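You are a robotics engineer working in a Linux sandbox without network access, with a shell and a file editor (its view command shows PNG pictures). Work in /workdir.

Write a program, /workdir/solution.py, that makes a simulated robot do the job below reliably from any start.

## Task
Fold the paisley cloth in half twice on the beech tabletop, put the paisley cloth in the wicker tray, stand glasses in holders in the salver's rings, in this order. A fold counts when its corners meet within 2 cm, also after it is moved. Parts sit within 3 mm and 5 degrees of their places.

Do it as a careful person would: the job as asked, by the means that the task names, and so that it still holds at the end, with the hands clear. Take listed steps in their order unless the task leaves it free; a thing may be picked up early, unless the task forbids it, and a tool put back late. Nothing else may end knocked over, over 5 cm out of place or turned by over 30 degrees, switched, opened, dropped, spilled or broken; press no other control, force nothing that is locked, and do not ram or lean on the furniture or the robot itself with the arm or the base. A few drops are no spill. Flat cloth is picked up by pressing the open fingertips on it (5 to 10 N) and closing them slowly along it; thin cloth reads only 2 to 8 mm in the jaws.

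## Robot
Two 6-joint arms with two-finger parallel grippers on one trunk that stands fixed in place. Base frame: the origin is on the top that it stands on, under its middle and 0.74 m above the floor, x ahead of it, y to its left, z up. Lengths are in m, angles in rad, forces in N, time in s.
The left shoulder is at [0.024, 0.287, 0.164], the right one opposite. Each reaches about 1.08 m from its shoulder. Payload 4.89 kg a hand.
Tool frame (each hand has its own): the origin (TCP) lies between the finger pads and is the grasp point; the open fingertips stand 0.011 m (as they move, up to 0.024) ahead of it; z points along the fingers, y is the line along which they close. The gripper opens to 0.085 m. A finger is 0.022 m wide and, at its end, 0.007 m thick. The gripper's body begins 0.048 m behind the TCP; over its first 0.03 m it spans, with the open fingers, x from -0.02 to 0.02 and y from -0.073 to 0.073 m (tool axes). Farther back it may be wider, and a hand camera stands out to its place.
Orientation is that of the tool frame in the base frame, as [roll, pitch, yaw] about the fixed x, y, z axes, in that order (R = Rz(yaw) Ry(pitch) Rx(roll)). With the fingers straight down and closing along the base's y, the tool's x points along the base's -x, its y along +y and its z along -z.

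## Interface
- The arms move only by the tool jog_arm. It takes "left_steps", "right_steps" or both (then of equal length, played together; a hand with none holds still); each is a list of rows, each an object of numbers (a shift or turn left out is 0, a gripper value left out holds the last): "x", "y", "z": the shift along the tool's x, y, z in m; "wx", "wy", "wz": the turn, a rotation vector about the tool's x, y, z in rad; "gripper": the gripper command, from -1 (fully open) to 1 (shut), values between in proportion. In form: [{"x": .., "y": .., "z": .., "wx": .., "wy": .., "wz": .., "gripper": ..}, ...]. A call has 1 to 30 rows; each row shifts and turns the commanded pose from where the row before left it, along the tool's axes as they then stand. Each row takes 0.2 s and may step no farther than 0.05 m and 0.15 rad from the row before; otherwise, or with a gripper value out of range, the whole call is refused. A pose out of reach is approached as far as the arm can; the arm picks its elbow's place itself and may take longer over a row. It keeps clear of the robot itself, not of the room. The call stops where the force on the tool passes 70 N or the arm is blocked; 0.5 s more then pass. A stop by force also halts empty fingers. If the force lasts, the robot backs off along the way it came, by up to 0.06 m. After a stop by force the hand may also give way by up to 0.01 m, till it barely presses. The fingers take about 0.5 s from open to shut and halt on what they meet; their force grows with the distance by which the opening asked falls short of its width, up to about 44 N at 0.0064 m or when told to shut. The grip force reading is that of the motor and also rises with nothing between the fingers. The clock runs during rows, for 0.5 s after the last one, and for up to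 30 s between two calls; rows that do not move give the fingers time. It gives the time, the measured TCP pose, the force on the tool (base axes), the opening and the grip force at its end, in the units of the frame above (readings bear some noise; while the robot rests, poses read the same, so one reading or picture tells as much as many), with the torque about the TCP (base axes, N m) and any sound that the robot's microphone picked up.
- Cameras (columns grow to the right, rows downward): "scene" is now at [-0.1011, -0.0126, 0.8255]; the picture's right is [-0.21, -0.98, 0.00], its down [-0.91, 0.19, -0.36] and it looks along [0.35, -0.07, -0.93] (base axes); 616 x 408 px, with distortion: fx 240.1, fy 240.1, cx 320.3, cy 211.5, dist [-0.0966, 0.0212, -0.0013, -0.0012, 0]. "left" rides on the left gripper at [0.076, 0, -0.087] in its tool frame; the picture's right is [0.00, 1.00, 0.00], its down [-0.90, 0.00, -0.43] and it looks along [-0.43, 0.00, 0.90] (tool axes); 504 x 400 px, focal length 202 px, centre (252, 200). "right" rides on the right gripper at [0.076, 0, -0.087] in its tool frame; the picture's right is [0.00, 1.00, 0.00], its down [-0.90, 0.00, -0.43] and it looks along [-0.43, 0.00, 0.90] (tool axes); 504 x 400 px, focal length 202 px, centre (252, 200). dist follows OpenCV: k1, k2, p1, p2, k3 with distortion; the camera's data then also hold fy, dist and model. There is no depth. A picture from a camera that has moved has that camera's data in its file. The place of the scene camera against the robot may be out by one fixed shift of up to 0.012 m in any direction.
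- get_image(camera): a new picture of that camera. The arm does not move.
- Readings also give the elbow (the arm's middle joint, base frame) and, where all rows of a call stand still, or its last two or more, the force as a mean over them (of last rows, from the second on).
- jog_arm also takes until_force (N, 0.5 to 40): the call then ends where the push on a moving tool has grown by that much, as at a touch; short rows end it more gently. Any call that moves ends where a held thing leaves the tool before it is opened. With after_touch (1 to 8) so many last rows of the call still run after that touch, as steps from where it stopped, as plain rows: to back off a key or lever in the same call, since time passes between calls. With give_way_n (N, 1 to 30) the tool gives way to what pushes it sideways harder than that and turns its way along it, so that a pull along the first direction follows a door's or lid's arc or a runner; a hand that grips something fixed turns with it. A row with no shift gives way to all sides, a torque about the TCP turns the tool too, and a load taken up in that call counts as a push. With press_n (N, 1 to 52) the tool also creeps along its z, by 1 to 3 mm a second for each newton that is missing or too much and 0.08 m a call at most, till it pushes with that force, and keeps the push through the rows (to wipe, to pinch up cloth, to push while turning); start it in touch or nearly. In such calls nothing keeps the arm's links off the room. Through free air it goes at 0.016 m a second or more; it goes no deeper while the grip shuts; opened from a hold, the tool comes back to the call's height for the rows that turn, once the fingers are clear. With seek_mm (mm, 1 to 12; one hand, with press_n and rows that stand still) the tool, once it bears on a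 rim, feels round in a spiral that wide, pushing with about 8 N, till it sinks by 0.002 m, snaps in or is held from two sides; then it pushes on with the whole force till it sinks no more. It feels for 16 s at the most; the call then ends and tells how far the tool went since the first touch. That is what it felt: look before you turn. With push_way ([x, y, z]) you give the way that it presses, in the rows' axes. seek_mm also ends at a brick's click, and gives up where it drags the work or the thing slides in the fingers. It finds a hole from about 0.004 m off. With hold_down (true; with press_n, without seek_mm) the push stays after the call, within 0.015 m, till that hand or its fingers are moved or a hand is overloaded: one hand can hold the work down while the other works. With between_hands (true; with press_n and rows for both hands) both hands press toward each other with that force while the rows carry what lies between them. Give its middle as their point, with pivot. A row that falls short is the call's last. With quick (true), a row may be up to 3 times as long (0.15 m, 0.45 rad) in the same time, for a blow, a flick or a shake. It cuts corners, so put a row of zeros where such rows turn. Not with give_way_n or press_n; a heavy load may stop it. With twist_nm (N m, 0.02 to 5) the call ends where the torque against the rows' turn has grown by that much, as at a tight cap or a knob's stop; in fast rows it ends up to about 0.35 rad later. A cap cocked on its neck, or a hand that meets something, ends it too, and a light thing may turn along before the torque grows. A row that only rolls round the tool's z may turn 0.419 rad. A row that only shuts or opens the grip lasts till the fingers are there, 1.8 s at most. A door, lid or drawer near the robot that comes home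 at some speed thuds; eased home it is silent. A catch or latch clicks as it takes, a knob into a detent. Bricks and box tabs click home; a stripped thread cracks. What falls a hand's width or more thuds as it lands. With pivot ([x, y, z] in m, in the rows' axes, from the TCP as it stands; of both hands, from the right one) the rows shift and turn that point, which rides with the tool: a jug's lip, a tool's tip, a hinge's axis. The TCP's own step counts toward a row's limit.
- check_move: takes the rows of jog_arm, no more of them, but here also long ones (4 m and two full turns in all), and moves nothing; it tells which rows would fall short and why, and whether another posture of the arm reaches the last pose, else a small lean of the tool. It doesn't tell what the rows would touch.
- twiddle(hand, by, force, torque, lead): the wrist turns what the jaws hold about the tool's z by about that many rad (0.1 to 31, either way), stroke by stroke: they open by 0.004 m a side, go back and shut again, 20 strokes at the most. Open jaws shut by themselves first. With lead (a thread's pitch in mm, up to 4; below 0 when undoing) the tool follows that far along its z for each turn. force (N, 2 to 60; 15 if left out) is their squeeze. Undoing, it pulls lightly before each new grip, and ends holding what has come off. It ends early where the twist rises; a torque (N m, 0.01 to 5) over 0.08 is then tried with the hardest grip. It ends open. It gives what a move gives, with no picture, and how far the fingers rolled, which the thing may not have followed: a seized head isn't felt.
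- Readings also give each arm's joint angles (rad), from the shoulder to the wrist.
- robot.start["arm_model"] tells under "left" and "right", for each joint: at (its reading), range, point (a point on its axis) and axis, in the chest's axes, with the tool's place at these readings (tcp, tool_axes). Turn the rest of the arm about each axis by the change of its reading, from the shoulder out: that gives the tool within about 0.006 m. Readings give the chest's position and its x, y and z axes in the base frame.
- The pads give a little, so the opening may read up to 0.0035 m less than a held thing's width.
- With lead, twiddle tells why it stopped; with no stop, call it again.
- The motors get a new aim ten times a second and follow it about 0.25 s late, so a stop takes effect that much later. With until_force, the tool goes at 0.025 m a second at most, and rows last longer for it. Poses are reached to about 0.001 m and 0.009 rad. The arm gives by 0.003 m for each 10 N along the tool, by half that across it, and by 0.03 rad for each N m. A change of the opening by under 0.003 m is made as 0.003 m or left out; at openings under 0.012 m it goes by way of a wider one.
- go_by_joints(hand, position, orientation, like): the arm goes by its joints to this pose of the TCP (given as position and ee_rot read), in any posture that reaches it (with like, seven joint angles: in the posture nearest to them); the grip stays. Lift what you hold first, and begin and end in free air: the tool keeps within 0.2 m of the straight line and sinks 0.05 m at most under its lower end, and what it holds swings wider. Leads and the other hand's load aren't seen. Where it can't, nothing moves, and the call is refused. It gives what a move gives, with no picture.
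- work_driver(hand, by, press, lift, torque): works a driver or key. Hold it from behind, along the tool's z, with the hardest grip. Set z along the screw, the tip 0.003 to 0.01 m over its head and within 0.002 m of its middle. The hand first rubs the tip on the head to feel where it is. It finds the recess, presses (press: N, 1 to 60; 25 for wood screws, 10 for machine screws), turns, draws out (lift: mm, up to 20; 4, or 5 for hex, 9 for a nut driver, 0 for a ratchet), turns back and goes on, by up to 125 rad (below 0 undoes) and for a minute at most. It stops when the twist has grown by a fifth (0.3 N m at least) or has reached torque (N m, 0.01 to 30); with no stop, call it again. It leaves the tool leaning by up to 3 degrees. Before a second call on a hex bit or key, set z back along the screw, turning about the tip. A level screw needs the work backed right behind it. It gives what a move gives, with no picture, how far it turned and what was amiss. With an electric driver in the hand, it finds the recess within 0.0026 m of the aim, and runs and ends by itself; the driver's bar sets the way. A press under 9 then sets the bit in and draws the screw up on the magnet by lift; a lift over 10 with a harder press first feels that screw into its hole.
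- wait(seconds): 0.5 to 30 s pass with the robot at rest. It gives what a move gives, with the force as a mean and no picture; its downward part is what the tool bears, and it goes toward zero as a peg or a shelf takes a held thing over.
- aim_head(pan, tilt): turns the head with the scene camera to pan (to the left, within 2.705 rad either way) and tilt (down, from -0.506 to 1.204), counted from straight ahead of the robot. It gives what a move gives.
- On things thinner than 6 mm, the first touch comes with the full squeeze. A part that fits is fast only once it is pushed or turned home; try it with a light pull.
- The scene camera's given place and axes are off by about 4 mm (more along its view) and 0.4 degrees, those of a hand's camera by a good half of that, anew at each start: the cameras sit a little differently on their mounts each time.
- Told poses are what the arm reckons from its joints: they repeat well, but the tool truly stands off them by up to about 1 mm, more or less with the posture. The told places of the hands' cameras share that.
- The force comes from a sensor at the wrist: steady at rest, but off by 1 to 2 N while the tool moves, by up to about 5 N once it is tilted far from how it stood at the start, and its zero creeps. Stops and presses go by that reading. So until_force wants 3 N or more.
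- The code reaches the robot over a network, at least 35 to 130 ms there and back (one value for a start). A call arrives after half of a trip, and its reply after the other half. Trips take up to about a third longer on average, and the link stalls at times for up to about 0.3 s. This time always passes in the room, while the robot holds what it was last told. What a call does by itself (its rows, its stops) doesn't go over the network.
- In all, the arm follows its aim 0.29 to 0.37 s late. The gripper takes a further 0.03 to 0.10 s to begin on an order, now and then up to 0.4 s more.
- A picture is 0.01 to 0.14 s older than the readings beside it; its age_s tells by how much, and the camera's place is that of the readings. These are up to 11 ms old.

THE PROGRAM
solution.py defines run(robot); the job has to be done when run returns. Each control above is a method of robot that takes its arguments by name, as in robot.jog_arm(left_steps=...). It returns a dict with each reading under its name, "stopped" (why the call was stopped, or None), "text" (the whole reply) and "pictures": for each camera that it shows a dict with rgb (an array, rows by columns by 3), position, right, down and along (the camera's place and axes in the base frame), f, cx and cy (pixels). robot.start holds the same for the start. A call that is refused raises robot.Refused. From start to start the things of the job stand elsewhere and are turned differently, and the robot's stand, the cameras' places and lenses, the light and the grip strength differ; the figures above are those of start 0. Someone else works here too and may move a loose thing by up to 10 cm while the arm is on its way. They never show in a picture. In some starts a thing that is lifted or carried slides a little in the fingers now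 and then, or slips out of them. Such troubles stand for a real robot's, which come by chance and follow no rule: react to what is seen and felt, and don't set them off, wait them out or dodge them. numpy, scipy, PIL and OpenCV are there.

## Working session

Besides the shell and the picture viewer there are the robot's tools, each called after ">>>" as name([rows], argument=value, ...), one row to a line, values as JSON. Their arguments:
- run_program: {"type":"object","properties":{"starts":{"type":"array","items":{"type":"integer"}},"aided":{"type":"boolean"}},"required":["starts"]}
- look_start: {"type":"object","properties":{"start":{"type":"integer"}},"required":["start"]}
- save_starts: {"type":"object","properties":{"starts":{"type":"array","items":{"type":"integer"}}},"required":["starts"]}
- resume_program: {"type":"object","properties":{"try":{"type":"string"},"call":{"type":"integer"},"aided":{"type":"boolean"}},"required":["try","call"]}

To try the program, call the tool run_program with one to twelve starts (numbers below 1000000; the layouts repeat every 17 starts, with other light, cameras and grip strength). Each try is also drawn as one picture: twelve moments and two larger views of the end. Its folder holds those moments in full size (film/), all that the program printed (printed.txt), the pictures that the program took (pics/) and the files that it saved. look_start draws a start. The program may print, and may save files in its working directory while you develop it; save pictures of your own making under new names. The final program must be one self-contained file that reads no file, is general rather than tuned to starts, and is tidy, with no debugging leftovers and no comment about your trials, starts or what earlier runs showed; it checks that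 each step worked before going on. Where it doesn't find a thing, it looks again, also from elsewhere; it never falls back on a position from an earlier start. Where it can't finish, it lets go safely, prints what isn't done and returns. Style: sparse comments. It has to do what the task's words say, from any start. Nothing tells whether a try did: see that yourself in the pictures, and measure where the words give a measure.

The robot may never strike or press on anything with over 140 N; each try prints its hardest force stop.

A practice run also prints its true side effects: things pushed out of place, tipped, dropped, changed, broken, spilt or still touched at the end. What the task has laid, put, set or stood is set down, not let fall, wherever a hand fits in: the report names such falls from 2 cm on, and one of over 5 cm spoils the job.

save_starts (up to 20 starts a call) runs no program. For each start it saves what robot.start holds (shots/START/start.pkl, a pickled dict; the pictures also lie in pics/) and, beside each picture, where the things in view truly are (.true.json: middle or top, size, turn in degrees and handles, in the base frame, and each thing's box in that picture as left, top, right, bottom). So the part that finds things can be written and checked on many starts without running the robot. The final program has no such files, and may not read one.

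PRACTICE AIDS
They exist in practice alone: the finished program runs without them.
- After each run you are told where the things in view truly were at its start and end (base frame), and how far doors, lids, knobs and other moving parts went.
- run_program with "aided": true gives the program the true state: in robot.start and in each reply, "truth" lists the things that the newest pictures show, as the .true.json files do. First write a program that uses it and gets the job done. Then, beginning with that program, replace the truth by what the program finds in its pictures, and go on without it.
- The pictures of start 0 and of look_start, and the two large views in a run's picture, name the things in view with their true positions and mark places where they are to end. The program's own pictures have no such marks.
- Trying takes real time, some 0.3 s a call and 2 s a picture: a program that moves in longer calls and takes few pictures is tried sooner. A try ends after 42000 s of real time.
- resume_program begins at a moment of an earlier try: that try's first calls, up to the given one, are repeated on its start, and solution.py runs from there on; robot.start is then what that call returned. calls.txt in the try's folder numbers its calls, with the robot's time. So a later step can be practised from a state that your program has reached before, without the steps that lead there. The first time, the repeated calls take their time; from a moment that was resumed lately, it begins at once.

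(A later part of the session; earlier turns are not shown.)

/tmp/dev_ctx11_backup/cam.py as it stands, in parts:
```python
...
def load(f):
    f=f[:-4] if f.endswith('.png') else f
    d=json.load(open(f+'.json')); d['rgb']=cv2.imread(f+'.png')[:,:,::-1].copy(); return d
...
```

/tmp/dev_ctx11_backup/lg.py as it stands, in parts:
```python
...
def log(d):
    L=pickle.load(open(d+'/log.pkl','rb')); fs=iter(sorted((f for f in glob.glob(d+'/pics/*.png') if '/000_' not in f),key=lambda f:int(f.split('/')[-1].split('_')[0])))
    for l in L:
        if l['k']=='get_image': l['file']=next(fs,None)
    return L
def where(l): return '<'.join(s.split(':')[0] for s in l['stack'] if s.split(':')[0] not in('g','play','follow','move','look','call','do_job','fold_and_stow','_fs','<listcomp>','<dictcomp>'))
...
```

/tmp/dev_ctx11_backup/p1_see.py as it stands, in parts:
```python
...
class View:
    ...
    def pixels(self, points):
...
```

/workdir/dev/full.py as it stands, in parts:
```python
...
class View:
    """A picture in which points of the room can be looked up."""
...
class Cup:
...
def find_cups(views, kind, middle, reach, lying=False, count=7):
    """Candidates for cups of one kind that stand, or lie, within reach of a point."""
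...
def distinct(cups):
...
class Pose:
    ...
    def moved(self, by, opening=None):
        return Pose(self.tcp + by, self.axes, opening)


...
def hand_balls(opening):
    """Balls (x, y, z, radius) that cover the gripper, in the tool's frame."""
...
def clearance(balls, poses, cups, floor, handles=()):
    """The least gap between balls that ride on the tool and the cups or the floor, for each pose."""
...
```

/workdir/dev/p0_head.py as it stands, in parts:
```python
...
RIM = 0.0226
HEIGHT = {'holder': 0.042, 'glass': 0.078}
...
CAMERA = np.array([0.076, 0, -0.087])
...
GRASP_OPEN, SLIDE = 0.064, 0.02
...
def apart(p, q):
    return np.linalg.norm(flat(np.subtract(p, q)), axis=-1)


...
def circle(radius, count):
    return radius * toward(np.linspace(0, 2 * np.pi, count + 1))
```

View /tmp/s5021.png

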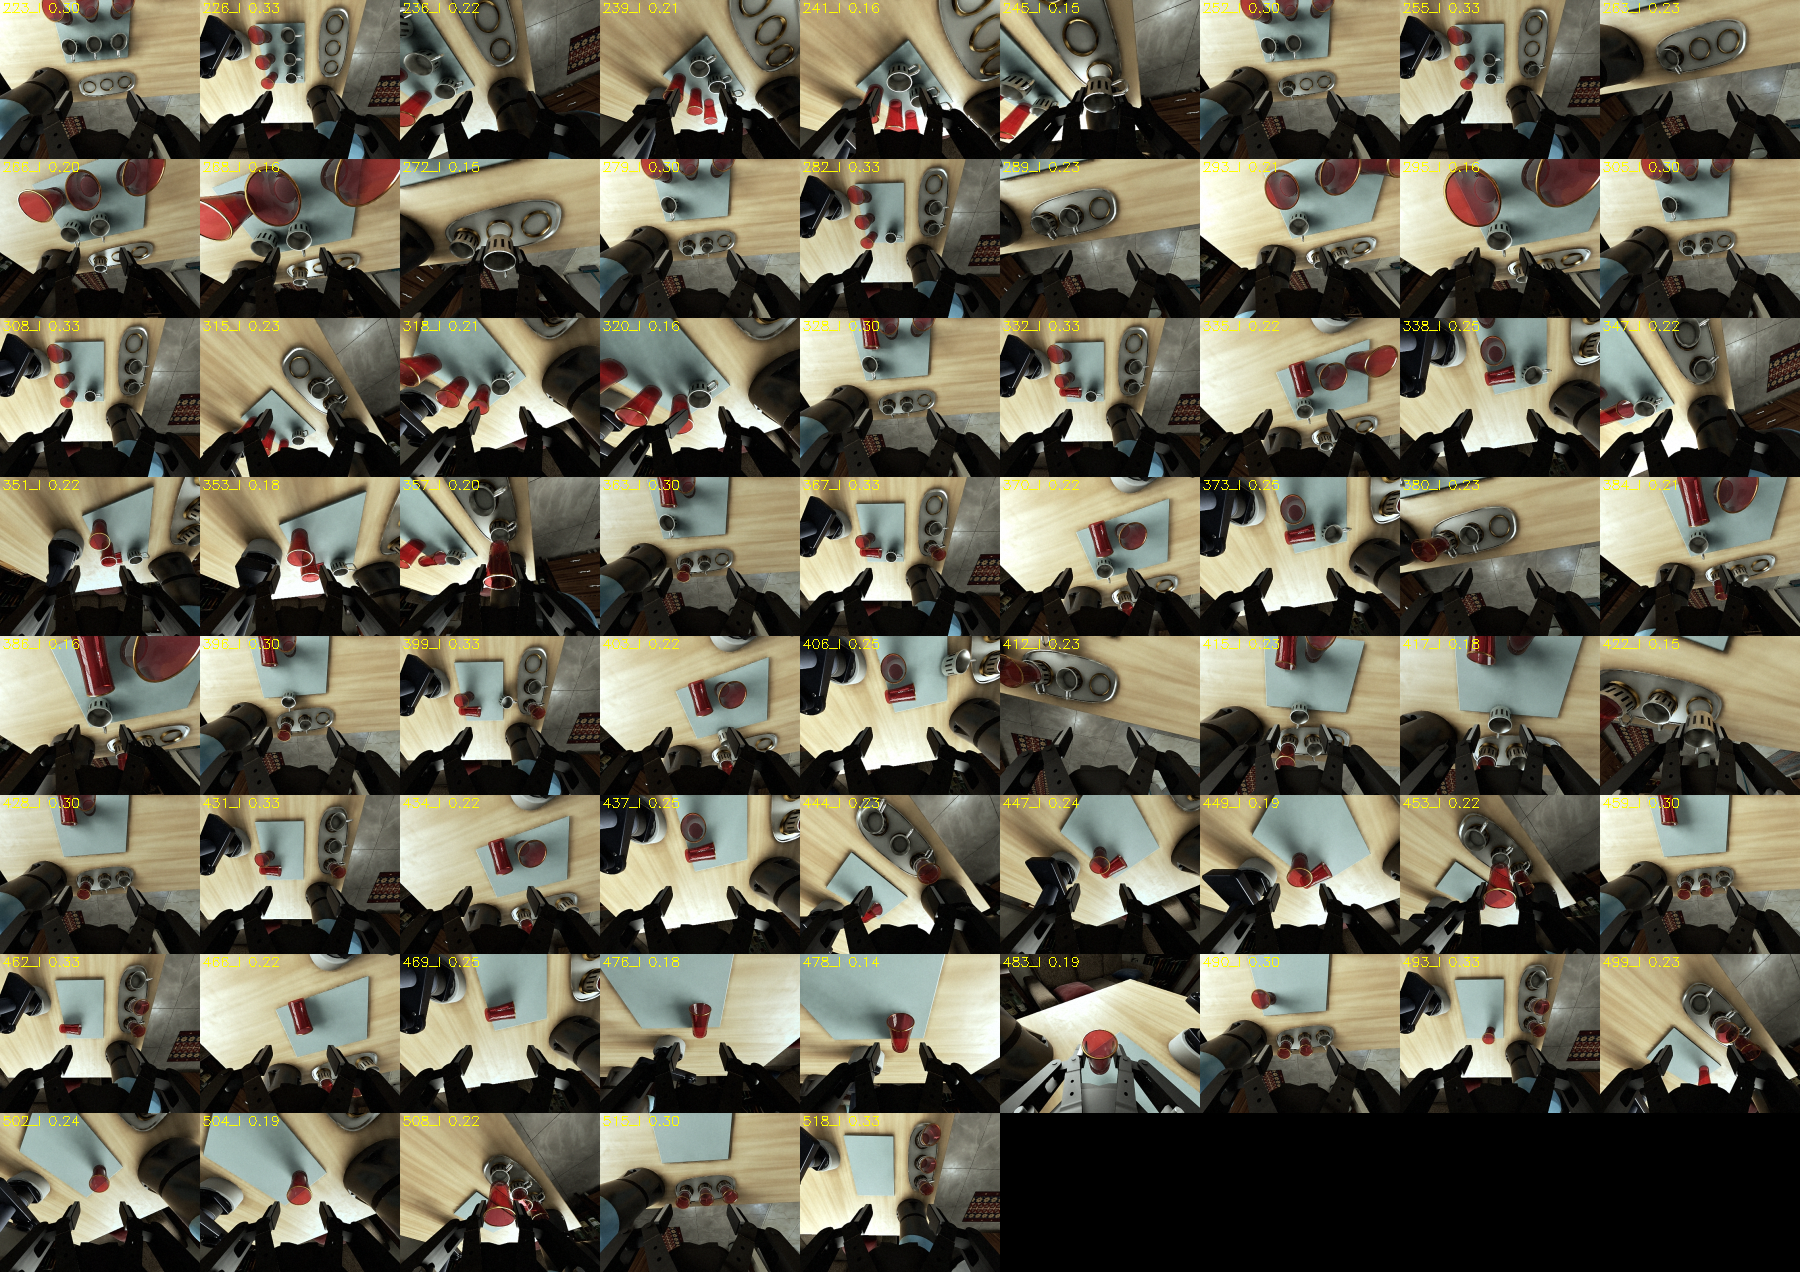

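```bash
cd /workdir; python3 - <<'E'
import cv2,numpy as np
d='runs/034_start5021/pics/'
ims=[cv2.imread(d+f'{n}_left.png') for n in (305,308,315,318,320,332)]
ims=[np.uint8(255*(im/255.)**.7) for im in ims]
cv2.imwrite('/tmp/m.png',np.vstack([np.hstack(ims[:3]),np.hstack(ims[3:])]))
E
sed -n 255,300p runs/034_start5021/calls.txt | tr '\n' ';'; cat dev/p2_rig.py
```

```text
255 411.0 s get_image;256 414.7 s jog_arm;257 415.7 s jog_arm;258 415.7 s get_image;259 417.1 s jog_arm;260 417.2 s get_image;261 420.0 s jog_arm;262 422.5 s jog_arm;263 424.1 s jog_arm;264 425.6 s jog_arm;265 426.8 s jog_arm;266 428.1 s jog_arm;267 429.1 s jog_arm;268 429.1 s check_move;269 431.1 s jog_arm;270 431.1 s get_image;271 431.2 s check_move;272 434.9 s jog_arm;273 435.0 s get_image;274 441.9 s check_move;275 441.9 s check_move;276 442.0 s check_move;277 442.1 s check_move;278 444.4 s jog_arm;279 444.4 s get_image;280 447.6 s jog_arm;281 448.6 s jog_arm;282 448.6 s get_image;283 450.1 s jog_arm;284 450.1 s get_image;285 453.2 s jog_arm;286 455.2 s jog_arm;287 456.8 s jog_arm;288 458.1 s jog_arm;289 459.1 s jog_arm;290 459.1 s check_move;291 464.1 s jog_arm;292 464.1 s get_image;293 464.2 s check_move;294 467.9 s jog_arm;295 468.0 s get_image;296 476.9 s check_move;297 480.2 s jog_arm;298 480.2 s get_image;299 480.3 s check_move;300 484.1 s jog_arm;

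# ---------------------------------------------------------------- motion

@dataclass
class Pose:
    tcp: np.ndarray
    axes: np.ndarray
    opening: float = None

    @property
    def tip(self):
        return self.tcp + fingertip(0) * self.axes[:, 2]

    def moved(self, by, opening=None):
        return Pose(self.tcp + by, self.axes, opening)


def by_tip(tip, axes, opening=None):
    return Pose(tip - fingertip(0) * axes[:, 2], axes, opening)


def by_finger(tip, axes, opening, other):
    """The pose that has one fingertip at tip and the second finger toward other."""
    across = axes[:, 1] * np.sign(axes[:, 1] @ other)
    return Pose(tip + opening / 2 * across - fingertip(opening) * axes[:, 2], axes, opening)


def jaws(opening):
    return {'gripper': float(np.clip(1 - 2 * opening / WIDE_OPEN, -1, 1))}


class Rig:
    """The robot, moved by poses in the base frame."""

    def __init__(self, robot):
        self.robot, self.state = robot, robot.start
        self.base = {hand: flat(robot.start['arm_model'][hand]['point'][0]) for hand in SIDE}
        self.shift = {hand: np.zeros(3) for hand in SIDE}
        self.balance = dict.fromkeys(SIDE, 1)
        self.shut = dict.fromkeys(SIDE, False)

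    def pose(self, hand):
        axes = Rotation.from_euler('xyz', self.state[f'{hand}_ee_rot']).as_matrix()
        return Pose(np.array(self.state[f'{hand}_position']), axes)

    def opening(self, hand):
        return self.state[f'{hand}_grip_width']

    def look(self, camera, masked=True):
        picture = self.robot.get_image(camera=camera)['pictures'][camera]
        if camera not in SIDE:
            return View(picture)
        pose = self.pose(camera)
        fingers = (pose.tcp, pose.axes, self.opening(camera)) if masked else None
        return View(picture, self.shift[camera], fingers, self.balance[camera])

    def rows(self, ways, step, angle):
        """Rows through the way points, and for each row the way point that it leads to."""
        here, rows, leads = [self.pose(hand) for hand in ways], {hand: [] for hand in ways}, []
        for index, goals in enumerate(zip(*ways.values())):
            legs = [(goal.tcp - pose.tcp, Rotation.from_matrix(pose.axes.T @ goal.axes).as_rotvec())
                    for pose, goal in zip(here, goals)]
            longest = max(max(np.linalg.norm(run) / step, np.linalg.norm(spin) / angle) for run, spin in legs)
            count = min(1 + int(longest), MOST_ROWS)
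            for steps, pose, goal, (run, spin) in zip(rows.values(), here, goals, legs):
                for k in range(count):
                    row = np.r_[run @ pose.axes @ Rotation.from_rotvec(spin * k / count).as_matrix(), spin] / count
                    steps.append(dict(zip(('x', 'y', 'z', 'wx', 'wy', 'wz'), row.tolist())))
                    steps[-1].update({} if goal.opening is None else jaws(goal.opening))
            here, leads = goals, leads + [index] * count
        return rows, leads

    def play(self, rows, **options):
        """Runs rows; gives the reason of a stop and how many rows were begun."""
        try:
            self.state = self.robot.jog_arm(**{f'{hand}_steps': steps for hand, steps in rows.items()}, **options)
        except self.robot.Refused as refusal:
            raise Trouble(f'a move was refused: {refusal}') from refusal
        stop = self.state['stopped']
        row = re.search(r'row (\d+)', stop or '')
        begun = int(row[1]) if row else MOST_ROWS
        for hand, steps in rows.items():
            self.shut[hand] = [self.shut[hand], *(step['gripper'] == 1 for step in steps[:begun] if 'gripper' in step)][-1]
        return stop, begun

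    def follow(self, ways, step=0.045, **options):
        """Goes through way points; tells whether a touch that was asked for ended the move."""
        for _ in range(12):
            rows, leads = self.rows(ways, step, 0.14)
            count = leads.index(leads[MOST_ROWS]) if len(leads) > MOST_ROWS else len(leads)
            stop, begun = self.play({hand: steps[:count] for hand, steps in rows.items()}, **options)
            last = leads[min(begun, count) - 1]
            if not stop:
                short = max(np.linalg.norm(self.pose(hand).tcp - way[last].tcp) for hand, way in ways.items())
                if short > 0.008 and 'press_n' not in options:
                    raise Trouble('an arm fell short of its goal')
                if last == leads[-1]:
                    return False
            elif 'until_force' in options and 'as much as was asked' in stop:
                return True
            elif 'left the tool' not in stop or any(self.shut[hand] for hand in ways):
                break
            ways = {hand: way[last + (not stop):] for hand, way in ways.items()}
        raise Trouble(f'a move was stopped: {stop}')

    def move(self, hand, *poses, **options):
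        return self.follow({hand: poses}, **options)

    def grip(self, hands, openings, **options):
        stop, _ = self.play({hand: [jaws(opening) for opening in openings] for hand in hands}, **options)
        if stop and 'left the tool' not in stop:
            raise Trouble(f'the fingers were stopped: {stop}')

    def reaches(self, ways):
        rows = {f'{hand}_steps': steps for hand, steps in self.rows(ways, 0.3, 1.0)[0].items()}
        try:
            return 'every row is in reach' in self.robot.check_move(**rows)['text']
        except self.robot.Refused:
            return False

    def arm_heading(self, hand, bearing, radius):
        return bearing + SIDE[hand] * np.arcsin(min(WRIST_OFFSET / radius, 1))

    def route(self, hand, goal, height=TRAVEL_HEIGHT, start=None, count=None):
        """Way points up, round the arm's base and down, with the wrist's roll kept inside its range."""
        def polar(pose):
            arm, tilt = flat(pose.tcp) - self.base[hand], Rotation.from_matrix(swing(-Z, pose.axes[:, 2]))
            bearing, radius = heading(arm), np.linalg.norm(arm)
            roll = heading(tilt.inv().apply(pose.axes[:, 0])) - self.arm_heading(hand, bearing, radius)
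            return np.r_[bearing, radius, max(pose.tcp[2], height), roll % (2 * np.pi), tilt.as_rotvec()]

        def pose_at(bearing, radius, z, roll, *tilt):
            axes = Rotation.from_rotvec(tilt).as_matrix() @ down(roll + self.arm_heading(hand, bearing, radius))
            return Pose(self.base[hand] + radius * toward(bearing) + z * Z, axes)
        a, b = polar(start or self.pose(hand)), polar(goal)
        count = count or 1 + int(max(abs(b[0] - a[0]) / 0.4, abs(b[3] - a[3]) / 0.95))
        way = [pose_at(*point) for point in np.linspace(a, b, count + 1)]
        way[-1].opening = goal.opening
        return way + [goal]

    def travel(self, goals):
        self.follow({hand: self.route(hand, goal, count=6 if len(goals) > 1 else None) for hand, goal in goals.items()})

    def park(self, *hands):
        places = {hand: self.base[hand] + 0.36 * toward(PARK_BEARING[hand]) + 0.3 * Z for hand in hands}
        if max(apart(self.pose(hand).tcp, places[hand]) for hand in hands) > 0.01:
            self.travel({hand: Pose(places[hand], down(PARK_BEARING[hand] + np.pi), WIDE_OPEN) for hand in hands})

    def look_down(self, hand, point, height, yaw, back=0.0):
        """A picture from above a point, with the camera toward yaw and set back that way, as nearly as the arm can."""
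        point, choices = flat(point), grid([0, 0.4, -0.4, 0.9, -0.9, 1.6, -1.6, np.pi], [0, 0.06], [0, 0.22, 0.45])
        for swerve, rise, lean in sorted(choices, key=lambda choice: abs(choice) @ [1, 15, 3]):
            spin, axes = turn(np.cross(point - self.base[hand], Z), lean), down(yaw + swerve)
            goal = Pose(point + spin @ ((height + rise) * Z - axes @ (CAMERA - back * X)), spin @ axes, WIDE_OPEN)
            way = self.route(hand, goal)
            if goal.tcp[2] > 0.11 and self.reaches({hand: way}):
                self.move(hand, *way, goal)
                return self.look(hand)
        raise Trouble(f'the {hand} hand cannot get a view of the place')

    def calibrate(self, hand, middle):
        """Learns how the hand's camera sits, and its colour cast, from three views of the flat cloth."""
        bearing = heading(middle - self.base[hand])
        for _ in range(3):
            self.shift[hand] = np.zeros(3)
            views = [self.look_down(hand, middle + aside * toward(bearing + roll + np.pi / 2), 0.26, bearing + roll)
                     for roll, aside in ((np.pi, 0.1), (np.pi / 2, 0), (-np.pi / 2, 0))]
            shift, agreement = camera_shift(views, middle)
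            if agreement > 0.95:
                self.shift[hand] = shift
                break
        cream = np.median([view.at(view.rgb, ground(middle, 0.08, 0.004)) for view in views], (0, 1, 2))
        self.balance[hand] = CREAM * cream[1] / cream

    def let_go(self, hand):
        """Lowers what the hand holds until it rests, frees it and rises, as far as each of these goes."""
        width = self.opening(hand)
        with suppress(Trouble):
            if self.shut[hand] and width > CLOTH_HELD:
                pose = self.pose(hand)
                self.move(hand, pose.moved(min(0.016 - pose.tip[2], 0) * Z), until_force=4)
        with suppress(Trouble):
            self.grip([hand], [width + 0.016] * 3)
            pose = self.pose(hand)
            self.move(hand, pose.moved(max(TRAVEL_HEIGHT - pose.tcp[2], 0) * Z), step=0.03)


def overviews(rig, hand):
    """Ever more laborious ways to see the table."""
    yield [rig.look('scene')]
    for spot in (WORK_MIDDLE + 0.2 * toward(angle) for angle in np.radians([0, -100, 100])):
        try:
            yield [rig.look_down(hand, spot, 0.5, yaw) for yaw in (np.pi, np.pi / 2)]
        except Trouble:
            continue


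def locate(rig, hand, thing, guess=None, avoid=()):
    """The pose of the cloth, tray or salver, confirmed from near by."""
    def guesses():
        if guess is not None:
            yield guess
        for views in overviews(rig, hand):
            poses = search(views, thing.outline, WORK_MIDDLE, 0.55, 8)
            yield from [pose for pose in poses if all(apart(pose[:3], other[:3]) > 0.2 for other in avoid)][:2]
    for rough in guesses():
        yaws = heading(rough[:3] - rig.base[hand]) + np.radians([200, 130])
        try:
            views = [rig.look_down(hand, rough[:3], thing.height, yaw, 0.17 * thing.height) for yaw in yaws]
        except Trouble:
            continue
        pose = thing.near(views, rough)
        if pose is not None:
            return pose
    raise Trouble(f'the {thing.name} was not found')
```

View /tmp/m.png

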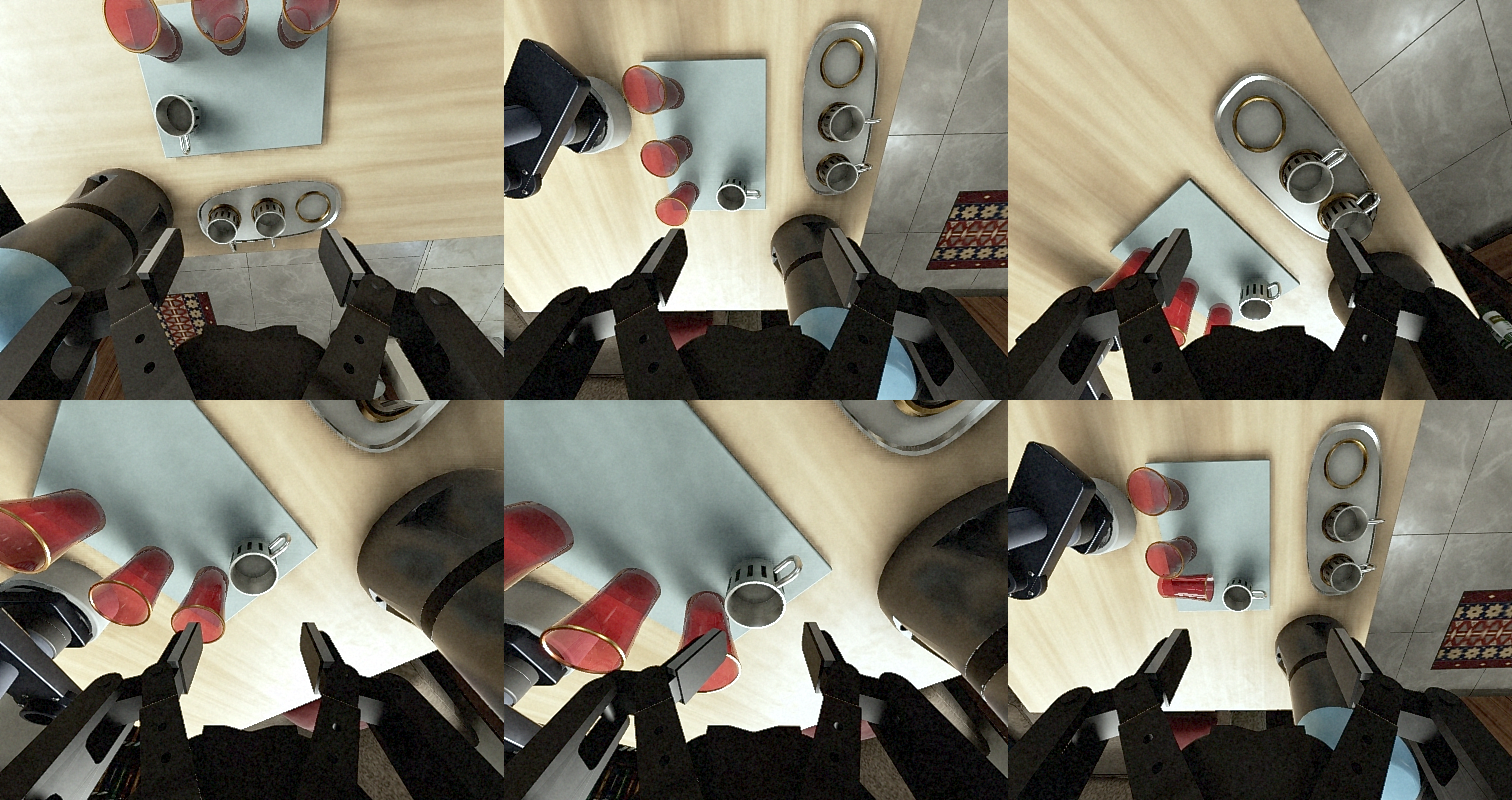

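```bash
cd /workdir/dev; cat tl.py | head -40; cat > t83.py <<'E'
from lg import *
from tl import *
d='runs/034_start5021/pics/'
def pose_of(p):
    r,dn,al=(np.array(p[k]) for k in('right','down','along'))
    Rc=np.array([[0,1,0],[-.903,0,-.43],[-.43,0,.903]]).T
    A=np.array([r,dn,al]).T@Rc.T
    return Pose(np.array(p['position'])-A@CAMERA,A)
def view(n):
    p=load(d+f'{n}_left.png'); q=pose_of(p)
    return View(p,np.zeros(3),(q.tcp,q.axes,.085),1)
for ns in ((279,282),(305,308),(328,332)):
    vs=[view(n) for n in ns]
    mid=np.array([.13,-.2,0])
    cups=distinct(find_cups(vs,'glass',mid,.21,False)+find_cups(vs,'holder',mid,.21,False)+find_cups(vs,'glass',mid,.21,True))
    print(ns)
    for c in cups: print('  ',c.kind,np.round(c.top,4),round(c.tilt,1),round(c.score,2))
    if ns[0]==305: keep=cups
for n in (293,295,318,320,384,386):
    q=pose_of(load(d+f'{n}_left.png')); print(n,np.round(q.tcp,4),np.round(q.axes.T,2).tolist())
q=pose_of(load(d+'320_left.png')); pick=q.moved(-.045*Z)
B=hand_balls(GRASP_OPEN)
for c in keep:
    if c.kind=='glass':
        print(np.round(c.top,3),'in tool',np.round(1000*(c.top-pick.tcp)@pick.axes),[round(1000*clearance(B,[pick.moved(k*Z)],[c],-1)[0],1) for k in (0,.005,.01,.015,.02,.03,.04)])
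E
python3 t83.py
```

```text
import sys,time; sys.path.insert(0,'/workdir/dev')
import cam
from cam import load,runlog,true_cups,zoom,sheet,proj
for f in ('p0_head','p1_see','p2_rig','p3_cloth','p4_glass'): exec(open(f'/workdir/dev/{f}.py').read())
def mkview(l,shift=(0,0,0)):
    d=load(l['file']); return View(d,shift,None if l['cam']=='scene' else (*l['pose'],l['w']))
def truth(l,name): return [t for t in l['truth'] if t['name']==name]
(279, 282)
   glass [-0.0029 -0.1745  0.0786] 0.0 1.11
   glass [ 0.0511 -0.1211  0.0818] 0.0 1.06
   glass [ 0.1044 -0.0685  0.084 ] 0.0 1.03
   holder [ 0.1961 -0.3242  0.0433] 0.0 0.94
   holder [ 0.0568 -0.229   0.0494] 0.0 0.94
   holder [ 0.2451 -0.268   0.0412] 0.0 0.83
(305, 308)
   glass [-0.0025 -0.1744  0.08  ] 0.0 1.12
   glass [ 0.0514 -0.1212  0.0826] 1.7 1.08
   glass [ 0.104  -0.0685  0.0835] 1.5 1.05
   holder [ 0.0577 -0.2266  0.0507] 0.0 0.93
   holder [ 0.1955 -0.3229  0.0453] 0.0 0.92
   holder [ 0.2443 -0.2675  0.0431] 0.0 0.87
(328, 332)
   glass [ 0.1042 -0.0682  0.0833] 0.0 1.06
   glass [ 0.0511 -0.1211  0.0819] 0.0 0.97
   holder [ 0.1963 -0.3245  0.0424] 0.0 0.91
   holder [ 0.0593 -0.2285  0.0498] 0.0 0.89
   holder [ 0.2447 -0.2675  0.0424] 0.0 0.85
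   glass [ 0.0339 -0.1883  0.0229] 86.2 0.8
293 [ 0.0568 -0.2287  0.1383] [[-0.49, 0.85, -0.21], [0.87, 0.5, -0.0], [0.1, -0.18, -0.98]]
295 [ 0.055  -0.229   0.0867] [[-0.49, 0.85, -0.22], [0.87, 0.5, -0.0], [0.11, -0.19, -0.98]]
318 [ 0.0598 -0.2267  0.1393] [[0.98, 0.0, -0.21], [-0.0, -1.0, -0.0], [-0.21, 0.0, -0.98]]
320 [ 0.0606 -0.2282  0.0929] [[0.98, -0.0, -0.21], [-0.0, -1.0, 0.0], [-0.21, -0.0, -0.98]]
384 [ 0.0598 -0.2272  0.1377] [[-0.49, 0.85, -0.21], [0.87, 0.5, 0.0], [0.11, -0.18, -0.98]]
386 [ 0.0573 -0.2292  0.0868] [[-0.49, 0.85, -0.21], [0.87, 0.5, 0.0], [0.11, -0.18, -0.98]]
[-0.002 -0.174  0.08 ] in tool [-69. -54. -18.] [np.float64(28.7), np.float64(28.7), np.float64(28.7), np.float64(28.7), np.float64(28.7), np.float64(28.7), np.float64(28.7)]
[ 0.051 -0.121  0.083] in tool [ -16. -107.  -32.] [np.float64(23.2), np.float64(24.5), np.float64(26.4), np.float64(28.8), np.float64(31.6), np.float64(35.6), np.float64(40.6)]
[ 0.104 -0.068  0.084] in tool [  35. -160.  -44.] [np.float64(69.7), np.float64(71.2), np.float64(72.9), np.float64(74.9), np.float64(77.1), np.float64(82.2), np.float64(88.1)]
```

```bash
cd /workdir/dev; cat >> t83.py <<'E'
import cv2
ims=[]
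for n in (308,315,318,320):
    v=view(n); im=np.uint8(255*(np.array(load(d+f'{n}_left.png')['rgb'])/255.)**.7).copy()
    for c in keep:
        for pts in (c.top+circle(RIM,24), c.foot+circle(.019,24)):
            cv2.polylines(im,[np.int32(v.pixels(pts))],False,(0,255,0))
    ims.append(im)
    print(n,[(np.round(c.top,3).tolist(),round(c.score,2)) for c in find_cups([v],'glass',np.array([.01,-.18,0]),.05,False)])
cv2.imwrite('/tmp/m.png',cv2.resize(np.vstack([np.hstack(ims[:2]),np.hstack(ims[2:])]),None,fx=1.4,fy=1.4)[...,::-1])
E
python3 t83.py | tail -4; grep -n "def find_cups" -B2 -A32 p1_see.py; grep -n "def fit_cup" -A40 p1_see.py
```

```text
308 [([-0.005, -0.174, 0.077], 1.21), ([-0.005, -0.174, 0.077], 1.21), ([0.026, -0.166, 0.079], 0.42), ([0.05, -0.121, 0.08], 1.0), ([-0.044, -0.179, 0.084], 0.18), ([-0.046, -0.199, 0.079], 0.29), ([0.039, -0.132, 0.081], 0.28)]
315 [([-0.008, -0.165, 0.079], 0.18), ([0.056, -0.121, 0.08], 0.15), ([0.024, -0.152, 0.082], 0.03), ([0.051, -0.157, 0.08], 0.06), ([0.062, -0.191, 0.093], -0.04), ([-0.007, -0.135, 0.079], -0.02), ([-0.009, -0.165, 0.079], 0.18)]
318 [([0.024, -0.179, 0.079], 1.15), ([0.024, -0.179, 0.079], 1.15), ([-0.037, -0.143, 0.085], 0.21), ([0.049, -0.12, 0.081], 1.31), ([0.024, -0.179, 0.079], 1.15), ([0.004, -0.137, 0.079], 0.22), ([0.05, -0.197, 0.078], 0.52)]
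320 [([0.01, -0.138, 0.078], 0.26), ([0.013, -0.175, 0.079], 0.26), ([0.048, -0.117, 0.079], 1.29), ([0.058, -0.191, 0.082], 0.67), ([0.014, -0.14, 0.081], 0.26), ([0.021, -0.149, 0.084], 0.29), ([0.025, -0.202, 0.083], 0.09)]
335-
336-
337:def find_cups(views, kind, middle, reach, lying=False, count=7):
338-    """Candidates for cups of one kind that stand, or lie, within reach of a point."""
339-    places = ground(middle, reach, 0.004, RIM) if lying else ground(middle, reach, 0.003, HEIGHT[kind] + 0.006)
340-    if lying and kind == 'glass':
341-        places = places[np.max([view.at(view.ruby, places) for view in views], 0) > 0.7]
342-    axes = toward(np.radians(np.arange(0, 360, 12))) if lying else Z[None]
343-    places, axes = np.broadcast_arrays(places.reshape(-1, 1, 3), axes)
344-    poses = np.dstack([places + lying * axes * HEIGHT[kind] / 2, axes]).reshape(-1, 6)
345-    if not len(poses):
346-        return []
347-    scores = in_parts(lambda part: cup_score(views, kind, part), poses)
348-    return [fit_any_way(views, kind, pose[:3], pose[3:]) for pose in peaks(poses, scores, count, 0.02)]
349-
350-
351-def ring_cups(views, ring):
352-    """Candidates for what stands in a ring: a holder, or a glass of which the holder hides the lower half."""
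353-    def upper_half(tops):
354-        return 1.4 * cup_score(views, 'glass', np.c_[tops, np.tile(Z, (len(tops), 1))], 0.52) - 30 * abs(tops[:, 2] - height)
355-    height = RING_FLOOR + HOLDER_FLOOR + HEIGHT['glass']
356-    top, score = refine(upper_half, ring + height * Z, [0.004, 0.004, 0.001])
357-    return [fit_any_way(views, 'holder', ring + (RING_FLOOR + HEIGHT['holder']) * Z, Z), Cup('glass', top, Z, score, views)]
358-
359-
360-def distinct(cups):
361-    kept = []
362-    for cup in sorted(cups, key=lambda c: -c.score):
363-        alike = sum(other.kind == cup.kind for other in kept)
364-        if cup.score > CUP_SEEN and alike < RINGS and all(apart(cup.middle, other.middle) > 0.035 for other in kept):
365-            kept.append(cup)
366-    return kept
367-
368-
369-def handle_line(cup, sides):
321:def fit_cup(views, kind, top, axis, rock=0.0):
322-    sides = np.linalg.svd(axis[None])[2][1:]
323-
324-    def poses(x):
325-        return np.c_[x[:, :3], unit(axis + x[:, 3:] @ sides)]
326-    best, score = refine(lambda x: resting_score(views, kind, poses(x)), np.r_[top, 0, 0], [0.003] * 3 + [rock] * 2)
327-    return Cup(kind, best[:3], poses(best[None])[0, 3:], score, views)
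328-
329-
330-def fit_any_way(views, kind, top, axis):
331-    """A cup counts as leaning only where that explains the pictures much better."""
332-    straight = fit_cup(views, kind, top, axis)
333-    rocked = fit_cup(views, kind, straight.top, axis, 0.18)
334-    return rocked if axis[2] < 0.99 or rocked.score > straight.score * LEAN_GAIN[kind] else straight
335-
336-
337-def find_cups(views, kind, middle, reach, lying=False, count=7):
338-    """Candidates for cups of one kind that stand, or lie, within reach of a point."""
339-    places = ground(middle, reach, 0.004, RIM) if lying else ground(middle, reach, 0.003, HEIGHT[kind] + 0.006)
340-    if lying and kind == 'glass':
341-        places = places[np.max([view.at(view.ruby, places) for view in views], 0) > 0.7]
342-    axes = toward(np.radians(np.arange(0, 360, 12))) if lying else Z[None]
343-    places, axes = np.broadcast_arrays(places.reshape(-1, 1, 3), axes)
344-    poses = np.dstack([places + lying * axes * HEIGHT[kind] / 2, axes]).reshape(-1, 6)
345-    if not len(poses):
346-        return []
347-    scores = in_parts(lambda part: cup_score(views, kind, part), poses)
348-    return [fit_any_way(views, kind, pose[:3], pose[3:]) for pose in peaks(poses, scores, count, 0.02)]
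349-
350-
351-def ring_cups(views, ring):
352-    """Candidates for what stands in a ring: a holder, or a glass of which the holder hides the lower half."""
353-    def upper_half(tops):
354-        return 1.4 * cup_score(views, 'glass', np.c_[tops, np.tile(Z, (len(tops), 1))], 0.52) - 30 * abs(tops[:, 2] - height)
355-    height = RING_FLOOR + HOLDER_FLOOR + HEIGHT['glass']
356-    top, score = refine(upper_half, ring + height * Z, [0.004, 0.004, 0.001])
357-    return [fit_any_way(views, 'holder', ring + (RING_FLOOR + HEIGHT['holder']) * Z, Z), Cup('glass', top, Z, score, views)]
358-
359-
360-def distinct(cups):
361-    kept = []
```

View /tmp/m.png

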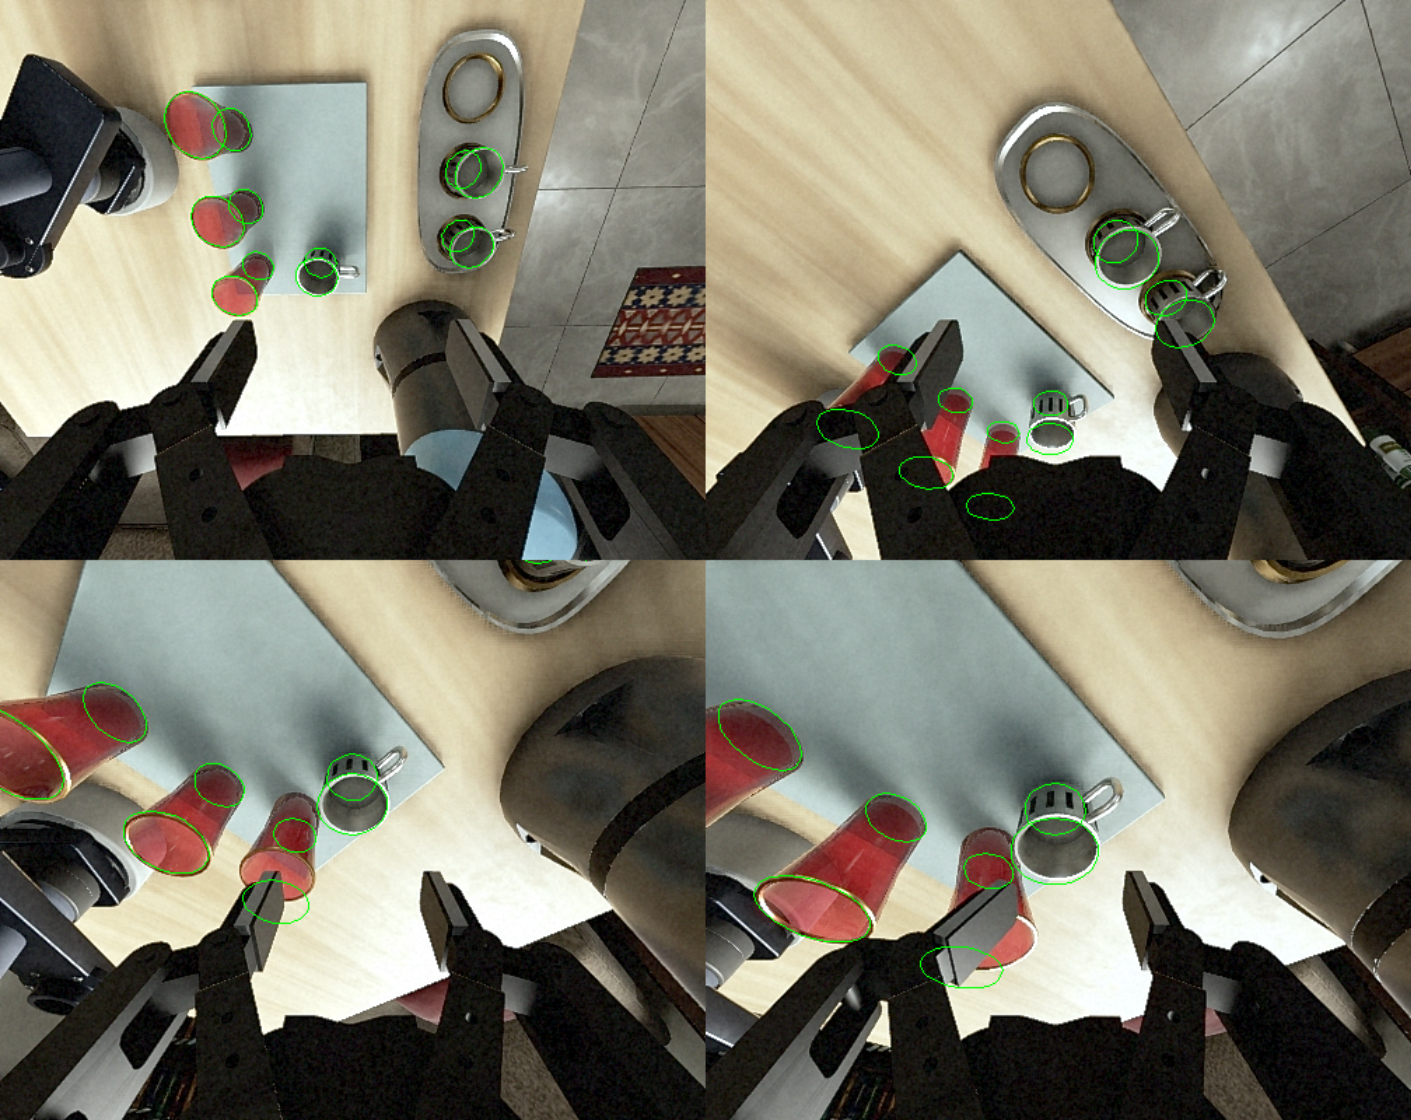

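```bash
cd /workdir/dev; cat wrap.py; cat lg.py; sed -n 255,320p p1_see.py
```

```text
# ================================================================ dev logging
import pickle, sys, time, traceback
np.set_printoptions(suppress=True, precision=4, linewidth=200)
LOG = []
def _stack():
    f, out = sys._getframe(2), []
    while f and f.f_code.co_name != 'run':
        out.append(f'{f.f_code.co_name}:{f.f_lineno}'); f = f.f_back
    return out
class Spy:
    def __init__(s, robot): s._r, s.n, s.checks = robot, 0, 0
    def __getattr__(s, k):
        a = getattr(s._r, k)
        if k in ('start', 'Refused'): return a
        def call(**kw):
            r = a(**kw); s.n += 1
            if k == 'check_move': s.checks += 1; LOG.append(dict(n=s.n, k=k, stack=_stack(), text=r['text'][:300])); return r
            LOG.append(dict(n=s.n, k=k, stack=_stack(), kw={a: b for a, b in kw.items() if 'steps' not in a}, shift=dict(RIG[0].shift), balance=dict(RIG[0].balance),
                            **{a: b for a, b in r.items() if a not in ('pictures', 'text')}, text=r['text'] if r.get('stopped') else ''))
            return r
        return call
RIG = []
def _trace(name):
    f = globals()[name]
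    def g(*a, **k):
        t = time.process_time()
        try: r = f(*a, **k)
        except Trouble as e: LOG.append(dict(k='trouble', name=name, text=str(e))); raise
        o = r
        if name == 'survey': o = (r.salver, [dict(vars(c), views=None) for c in r.cups])
        elif name == 'plan_grasp': o = r and [vars(p) for p in r]
        elif name == 'clamp_overhang': o = vars(r[0])
        elif name == "tray_way": o = [vars(p) for p in r]
        elif hasattr(r, '__dataclass_fields__'): o = dict(vars(r), views=None)
        LOG.append(dict(k='ret', name=name, out=o, cpu=time.process_time()-t, stack=_stack()))
        return r
    globals()[name] = g
for _n in ('locate camera_shift table_edge find_table top_corner outer_corner skew press pinch_near_corners first_fold clamp_overhang clamp_place second_fold clamp_packet lay_in_tray check_tray tray_way tray_stayed corner_droops '
           'survey plan_grasp look_again check_seat fit_held lower_into transfer free_spots').split(): _trace(_n)
_near = Level.near
def _near2(s, views, rough):
    r = _near(s, views, rough)
    LOG.append(dict(k='ret', name='near', what=s.name, out=r, score=None if r is None else float(s.score(views, r[None])[0]), stack=_stack())); return r
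Level.near = _near2
_init = Rig.__init__
def _init2(s, robot): _init(s, robot); RIG.append(s)
Rig.__init__ = _init2
_do = do_job
def do_job(rig, steps):
    try: _do(rig, steps)
    except Trouble: raise
    except Exception: print(traceback.format_exc()[-900:]); raise
_run = run
def run(robot):
    spy = Spy(robot)
    try: _run(spy)
    except Exception: print(traceback.format_exc()[-900:])
    finally: pickle.dump(LOG, open('log.pkl', 'wb'))
    print('calls', spy.n, 'checks', spy.checks, 't', RIG[0].state['time'])
import os;os.chdir("/workdir")
import pickle,glob,numpy as np,sys
np.set_printoptions(suppress=True,precision=3,linewidth=200)
U=np.array([1,1,0])/2**.5;V=np.array([-1,1,0])/2**.5;Z=np.array([0,0,1.])
def uv(p): p=np.asarray(p,float)[...,:3]; return np.round(1000*np.stack([p@U,p@V,p@Z],-1)).astype(int)
def fm(p): p=uv(p); return ','.join(map(str,p)) if p.ndim==1 else ' | '.join(','.join(map(str,q)) for q in p)
def things(l,name):
    t=l.get('truth') or []
    if isinstance(t,dict): t=t['things']
    return [x for x in t if x['name']==name]
def log(d):
    L=pickle.load(open(d+'/log.pkl','rb')); fs=iter(sorted((f for f in glob.glob(d+'/pics/*.png') if '/000_' not in f),key=lambda f:int(f.split('/')[-1].split('_')[0])))
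    for l in L:
        if l['k']=='get_image': l['file']=next(fs,None)
    return L
def where(l): return '<'.join(s.split(':')[0] for s in l['stack'] if s.split(':')[0] not in('g','play','follow','move','look','call','do_job','fold_and_stow','_fs','<listcomp>','<dictcomp>'))
def views(L,pred,shift=True):
    from tl import View,load,Rotation
    st={}; out=[]
    for l in L:
        st.update(l)
        if l['k']=='get_image' and pred(l):
            h=l['kw']['camera']
            out.append(View(load(l['file'])) if h=='scene' else View(load(l['file']),l['shift'][h]*shift,(np.array(st[h+'_position']),Rotation.from_euler('xyz',st[h+'_ee_rot']).as_matrix(),st[h+'_grip_width']),l.get('balance',{}).get(h,1)))
    return out
    distance = np.linalg.norm(sight, axis=-1, keepdims=True) + 1e-9
    x = sight / distance
    y = np.cross(axis, x)
    graze = np.arccos(np.minimum(RIM / distance, 1))

    def around(depth, radius, angle):
        return chain(top - depth * axis + radius * (np.cos(angle) * x + np.sin(angle) * y))
    depth = np.linspace(0.004, share * HEIGHT[kind], 6)[:, None]
    radius = np.interp(depth, np.linspace(0.004, HEIGHT[kind], 6), PROFILE[kind])
    wall = [around(depth, radius, graze), around(depth[-1], radius[-1], graze * np.linspace(1, -1, 7)[:, None]),
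            around(depth[::-1], radius[::-1], -graze)]
    rim = around(0, radius[0], np.linspace(0, 2 * np.pi, 25)[:, None])
    return rim, np.concatenate(wall, 1), np.clip(distance[:, 0, 0] / RIM - 1.2, 0, 1)


@dataclass
class Cup:
    kind: str
    top: np.ndarray
    axis: np.ndarray
    score: float
    views: list
    handle: np.ndarray = None

    @property
    def foot(self):
        return self.top - HEIGHT[self.kind] * self.axis

    @property
    def middle(self):
        return (self.top + self.foot) / 2

    @property
    def tilt(self):
        return np.degrees(np.arccos(np.clip(self.axis[2], -1, 1)))


def cup_score(views, kind, poses, share=1.0):
    """Evidence for a cup: a thin shining rim, the edges of its wall, and ruby inside only if it is a glass."""
    total = sight = 0
    body = poses[:, None, :3] - unit(poses[:, None, 3:6]) * np.linspace(0.1, 0.5, 4)[:, None] * share * HEIGHT[kind]
    for view in views:
        rim, wall, sideways = cup_outline(kind, poses, view.origin, share)
        agree, shown = view.agreement(rim)
        here, one, other = view.across(view.sheen[kind], rim)
        rise = np.stack([here - one, here - other])
        score = (0.2 * agree + shown * (rise / (abs(rise) + 0.12)).mean(0)).mean(1)
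        score += 0.25 * sideways * (view.agreement(wall)[0].mean(1) - 0.15)
        ruby = view.at(view.ruby, body).mean(1)
        if kind == 'glass':
            _, one, other = view.across(view.ruby, wall)
            score += 0.4 * sideways * (abs((one - other).mean(1)) - 0.2)
            ruby = view.at(view.clear, body).mean(1) - ruby
        total, sight = total + score - 0.4 * ruby, sight + shown.mean(1)
    return total / np.maximum(sight, 0.75)


def resting_score(views, kind, poses):
    """A cup that is not held has its lowest point near the table."""
    rise = poses[:, 5]
    slant = np.sqrt(np.maximum(1 - rise ** 2, 0))
    lowest = poses[:, 2] - np.maximum(HEIGHT[kind] * rise + PROFILE[kind][-1] * slant, RIM * slant)
    highest = np.select([rise > 0.99, rise > 0.5], [RING_FLOOR + HOLDER_FLOOR, RING_FLOOR], 0.008)
    return cup_score(views, kind, poses) - 30 * np.maximum(np.maximum(-lowest, lowest - highest) - 0.001, 0)
```

```bash
cd /workdir/dev; cat > t84.py <<'E'
from lg import *
from tl import *
from multiprocessing import Pool
def one(d):
    try: L=log(d)
    except Exception: return []
    out=[]; st={}; cups=None; first=False
    for l in L:
        if l.get('k') in('jog_arm',): st.update(l)
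        if l.get('k')=='ret' and l['name']=='survey': cups=[Cup(**c) for c in l['out'][1]]; first=True
        if l.get('k')=='get_image' and 'take' in where(l) and first and cups and l['file']:
            first=False; h=l['kw']['camera']
            A=Rotation.from_euler('xyz',st[h+'_ee_rot']).as_matrix(); tcp=np.array(st[h+'_position'])
            v=View(load(l['file']),l['shift'][h],(tcp,A,st[h+'_grip_width']),l.get('balance',{}).get(h,1))
            pick=Pose(tcp-.09*Z,A); t=time.process_time(); res=[]
            for kind in HEIGHT:
                for g in find_cups([v],kind,pick.tcp,.09,count=4):
                    gap=min(apart(g.middle,c.middle) for c in cups)
                    if gap>.012 and g.score>.55:
                        res.append((kind,round(g.score,2),round(1000*gap),round(g.tilt),round(1000*clearance(hand_balls(GRASP_OPEN),[pick.moved(k*Z) for k in(0,.015,.03)],[g],-1).min()),round(1000*apart(g.middle,pick.tcp))))
            out.append((l['file'],time.process_time()-t,res,sum(c.tilt>45 for c in cups)))
    return out
if __name__=='__main__':
    R=sum(Pool(8).map(one,sorted(glob.glob('runs/01[6-9]_start*')+glob.glob('runs/02[0-6]_start*'))),[])
    print(len(R),np.mean([r[1] for r in R]))
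    pickle.dump(R,open('/tmp/nb.pkl','wb'))
    for f,t,res,ly in R:
        res=[r for r in set(res) if r[1]>.7]
        if res: print(f[5:],ly,res)
E
OMP_NUM_THREADS=1 timeout 560 python3 t84.py
```

```text
251 1.1352563784581675
021_start103/pics/263_left.png 0 [('glass', 1.26, 29, 0, 9, 56), ('glass', 1.27, 29, 0, 9, 56)]
026_start306/pics/214_left.png 0 [('holder', 0.96, 38, 33, 41, 106)]
026_start314/pics/246_left.png 0 [('holder', 1.07, 12, 0, 69, 119)]
```

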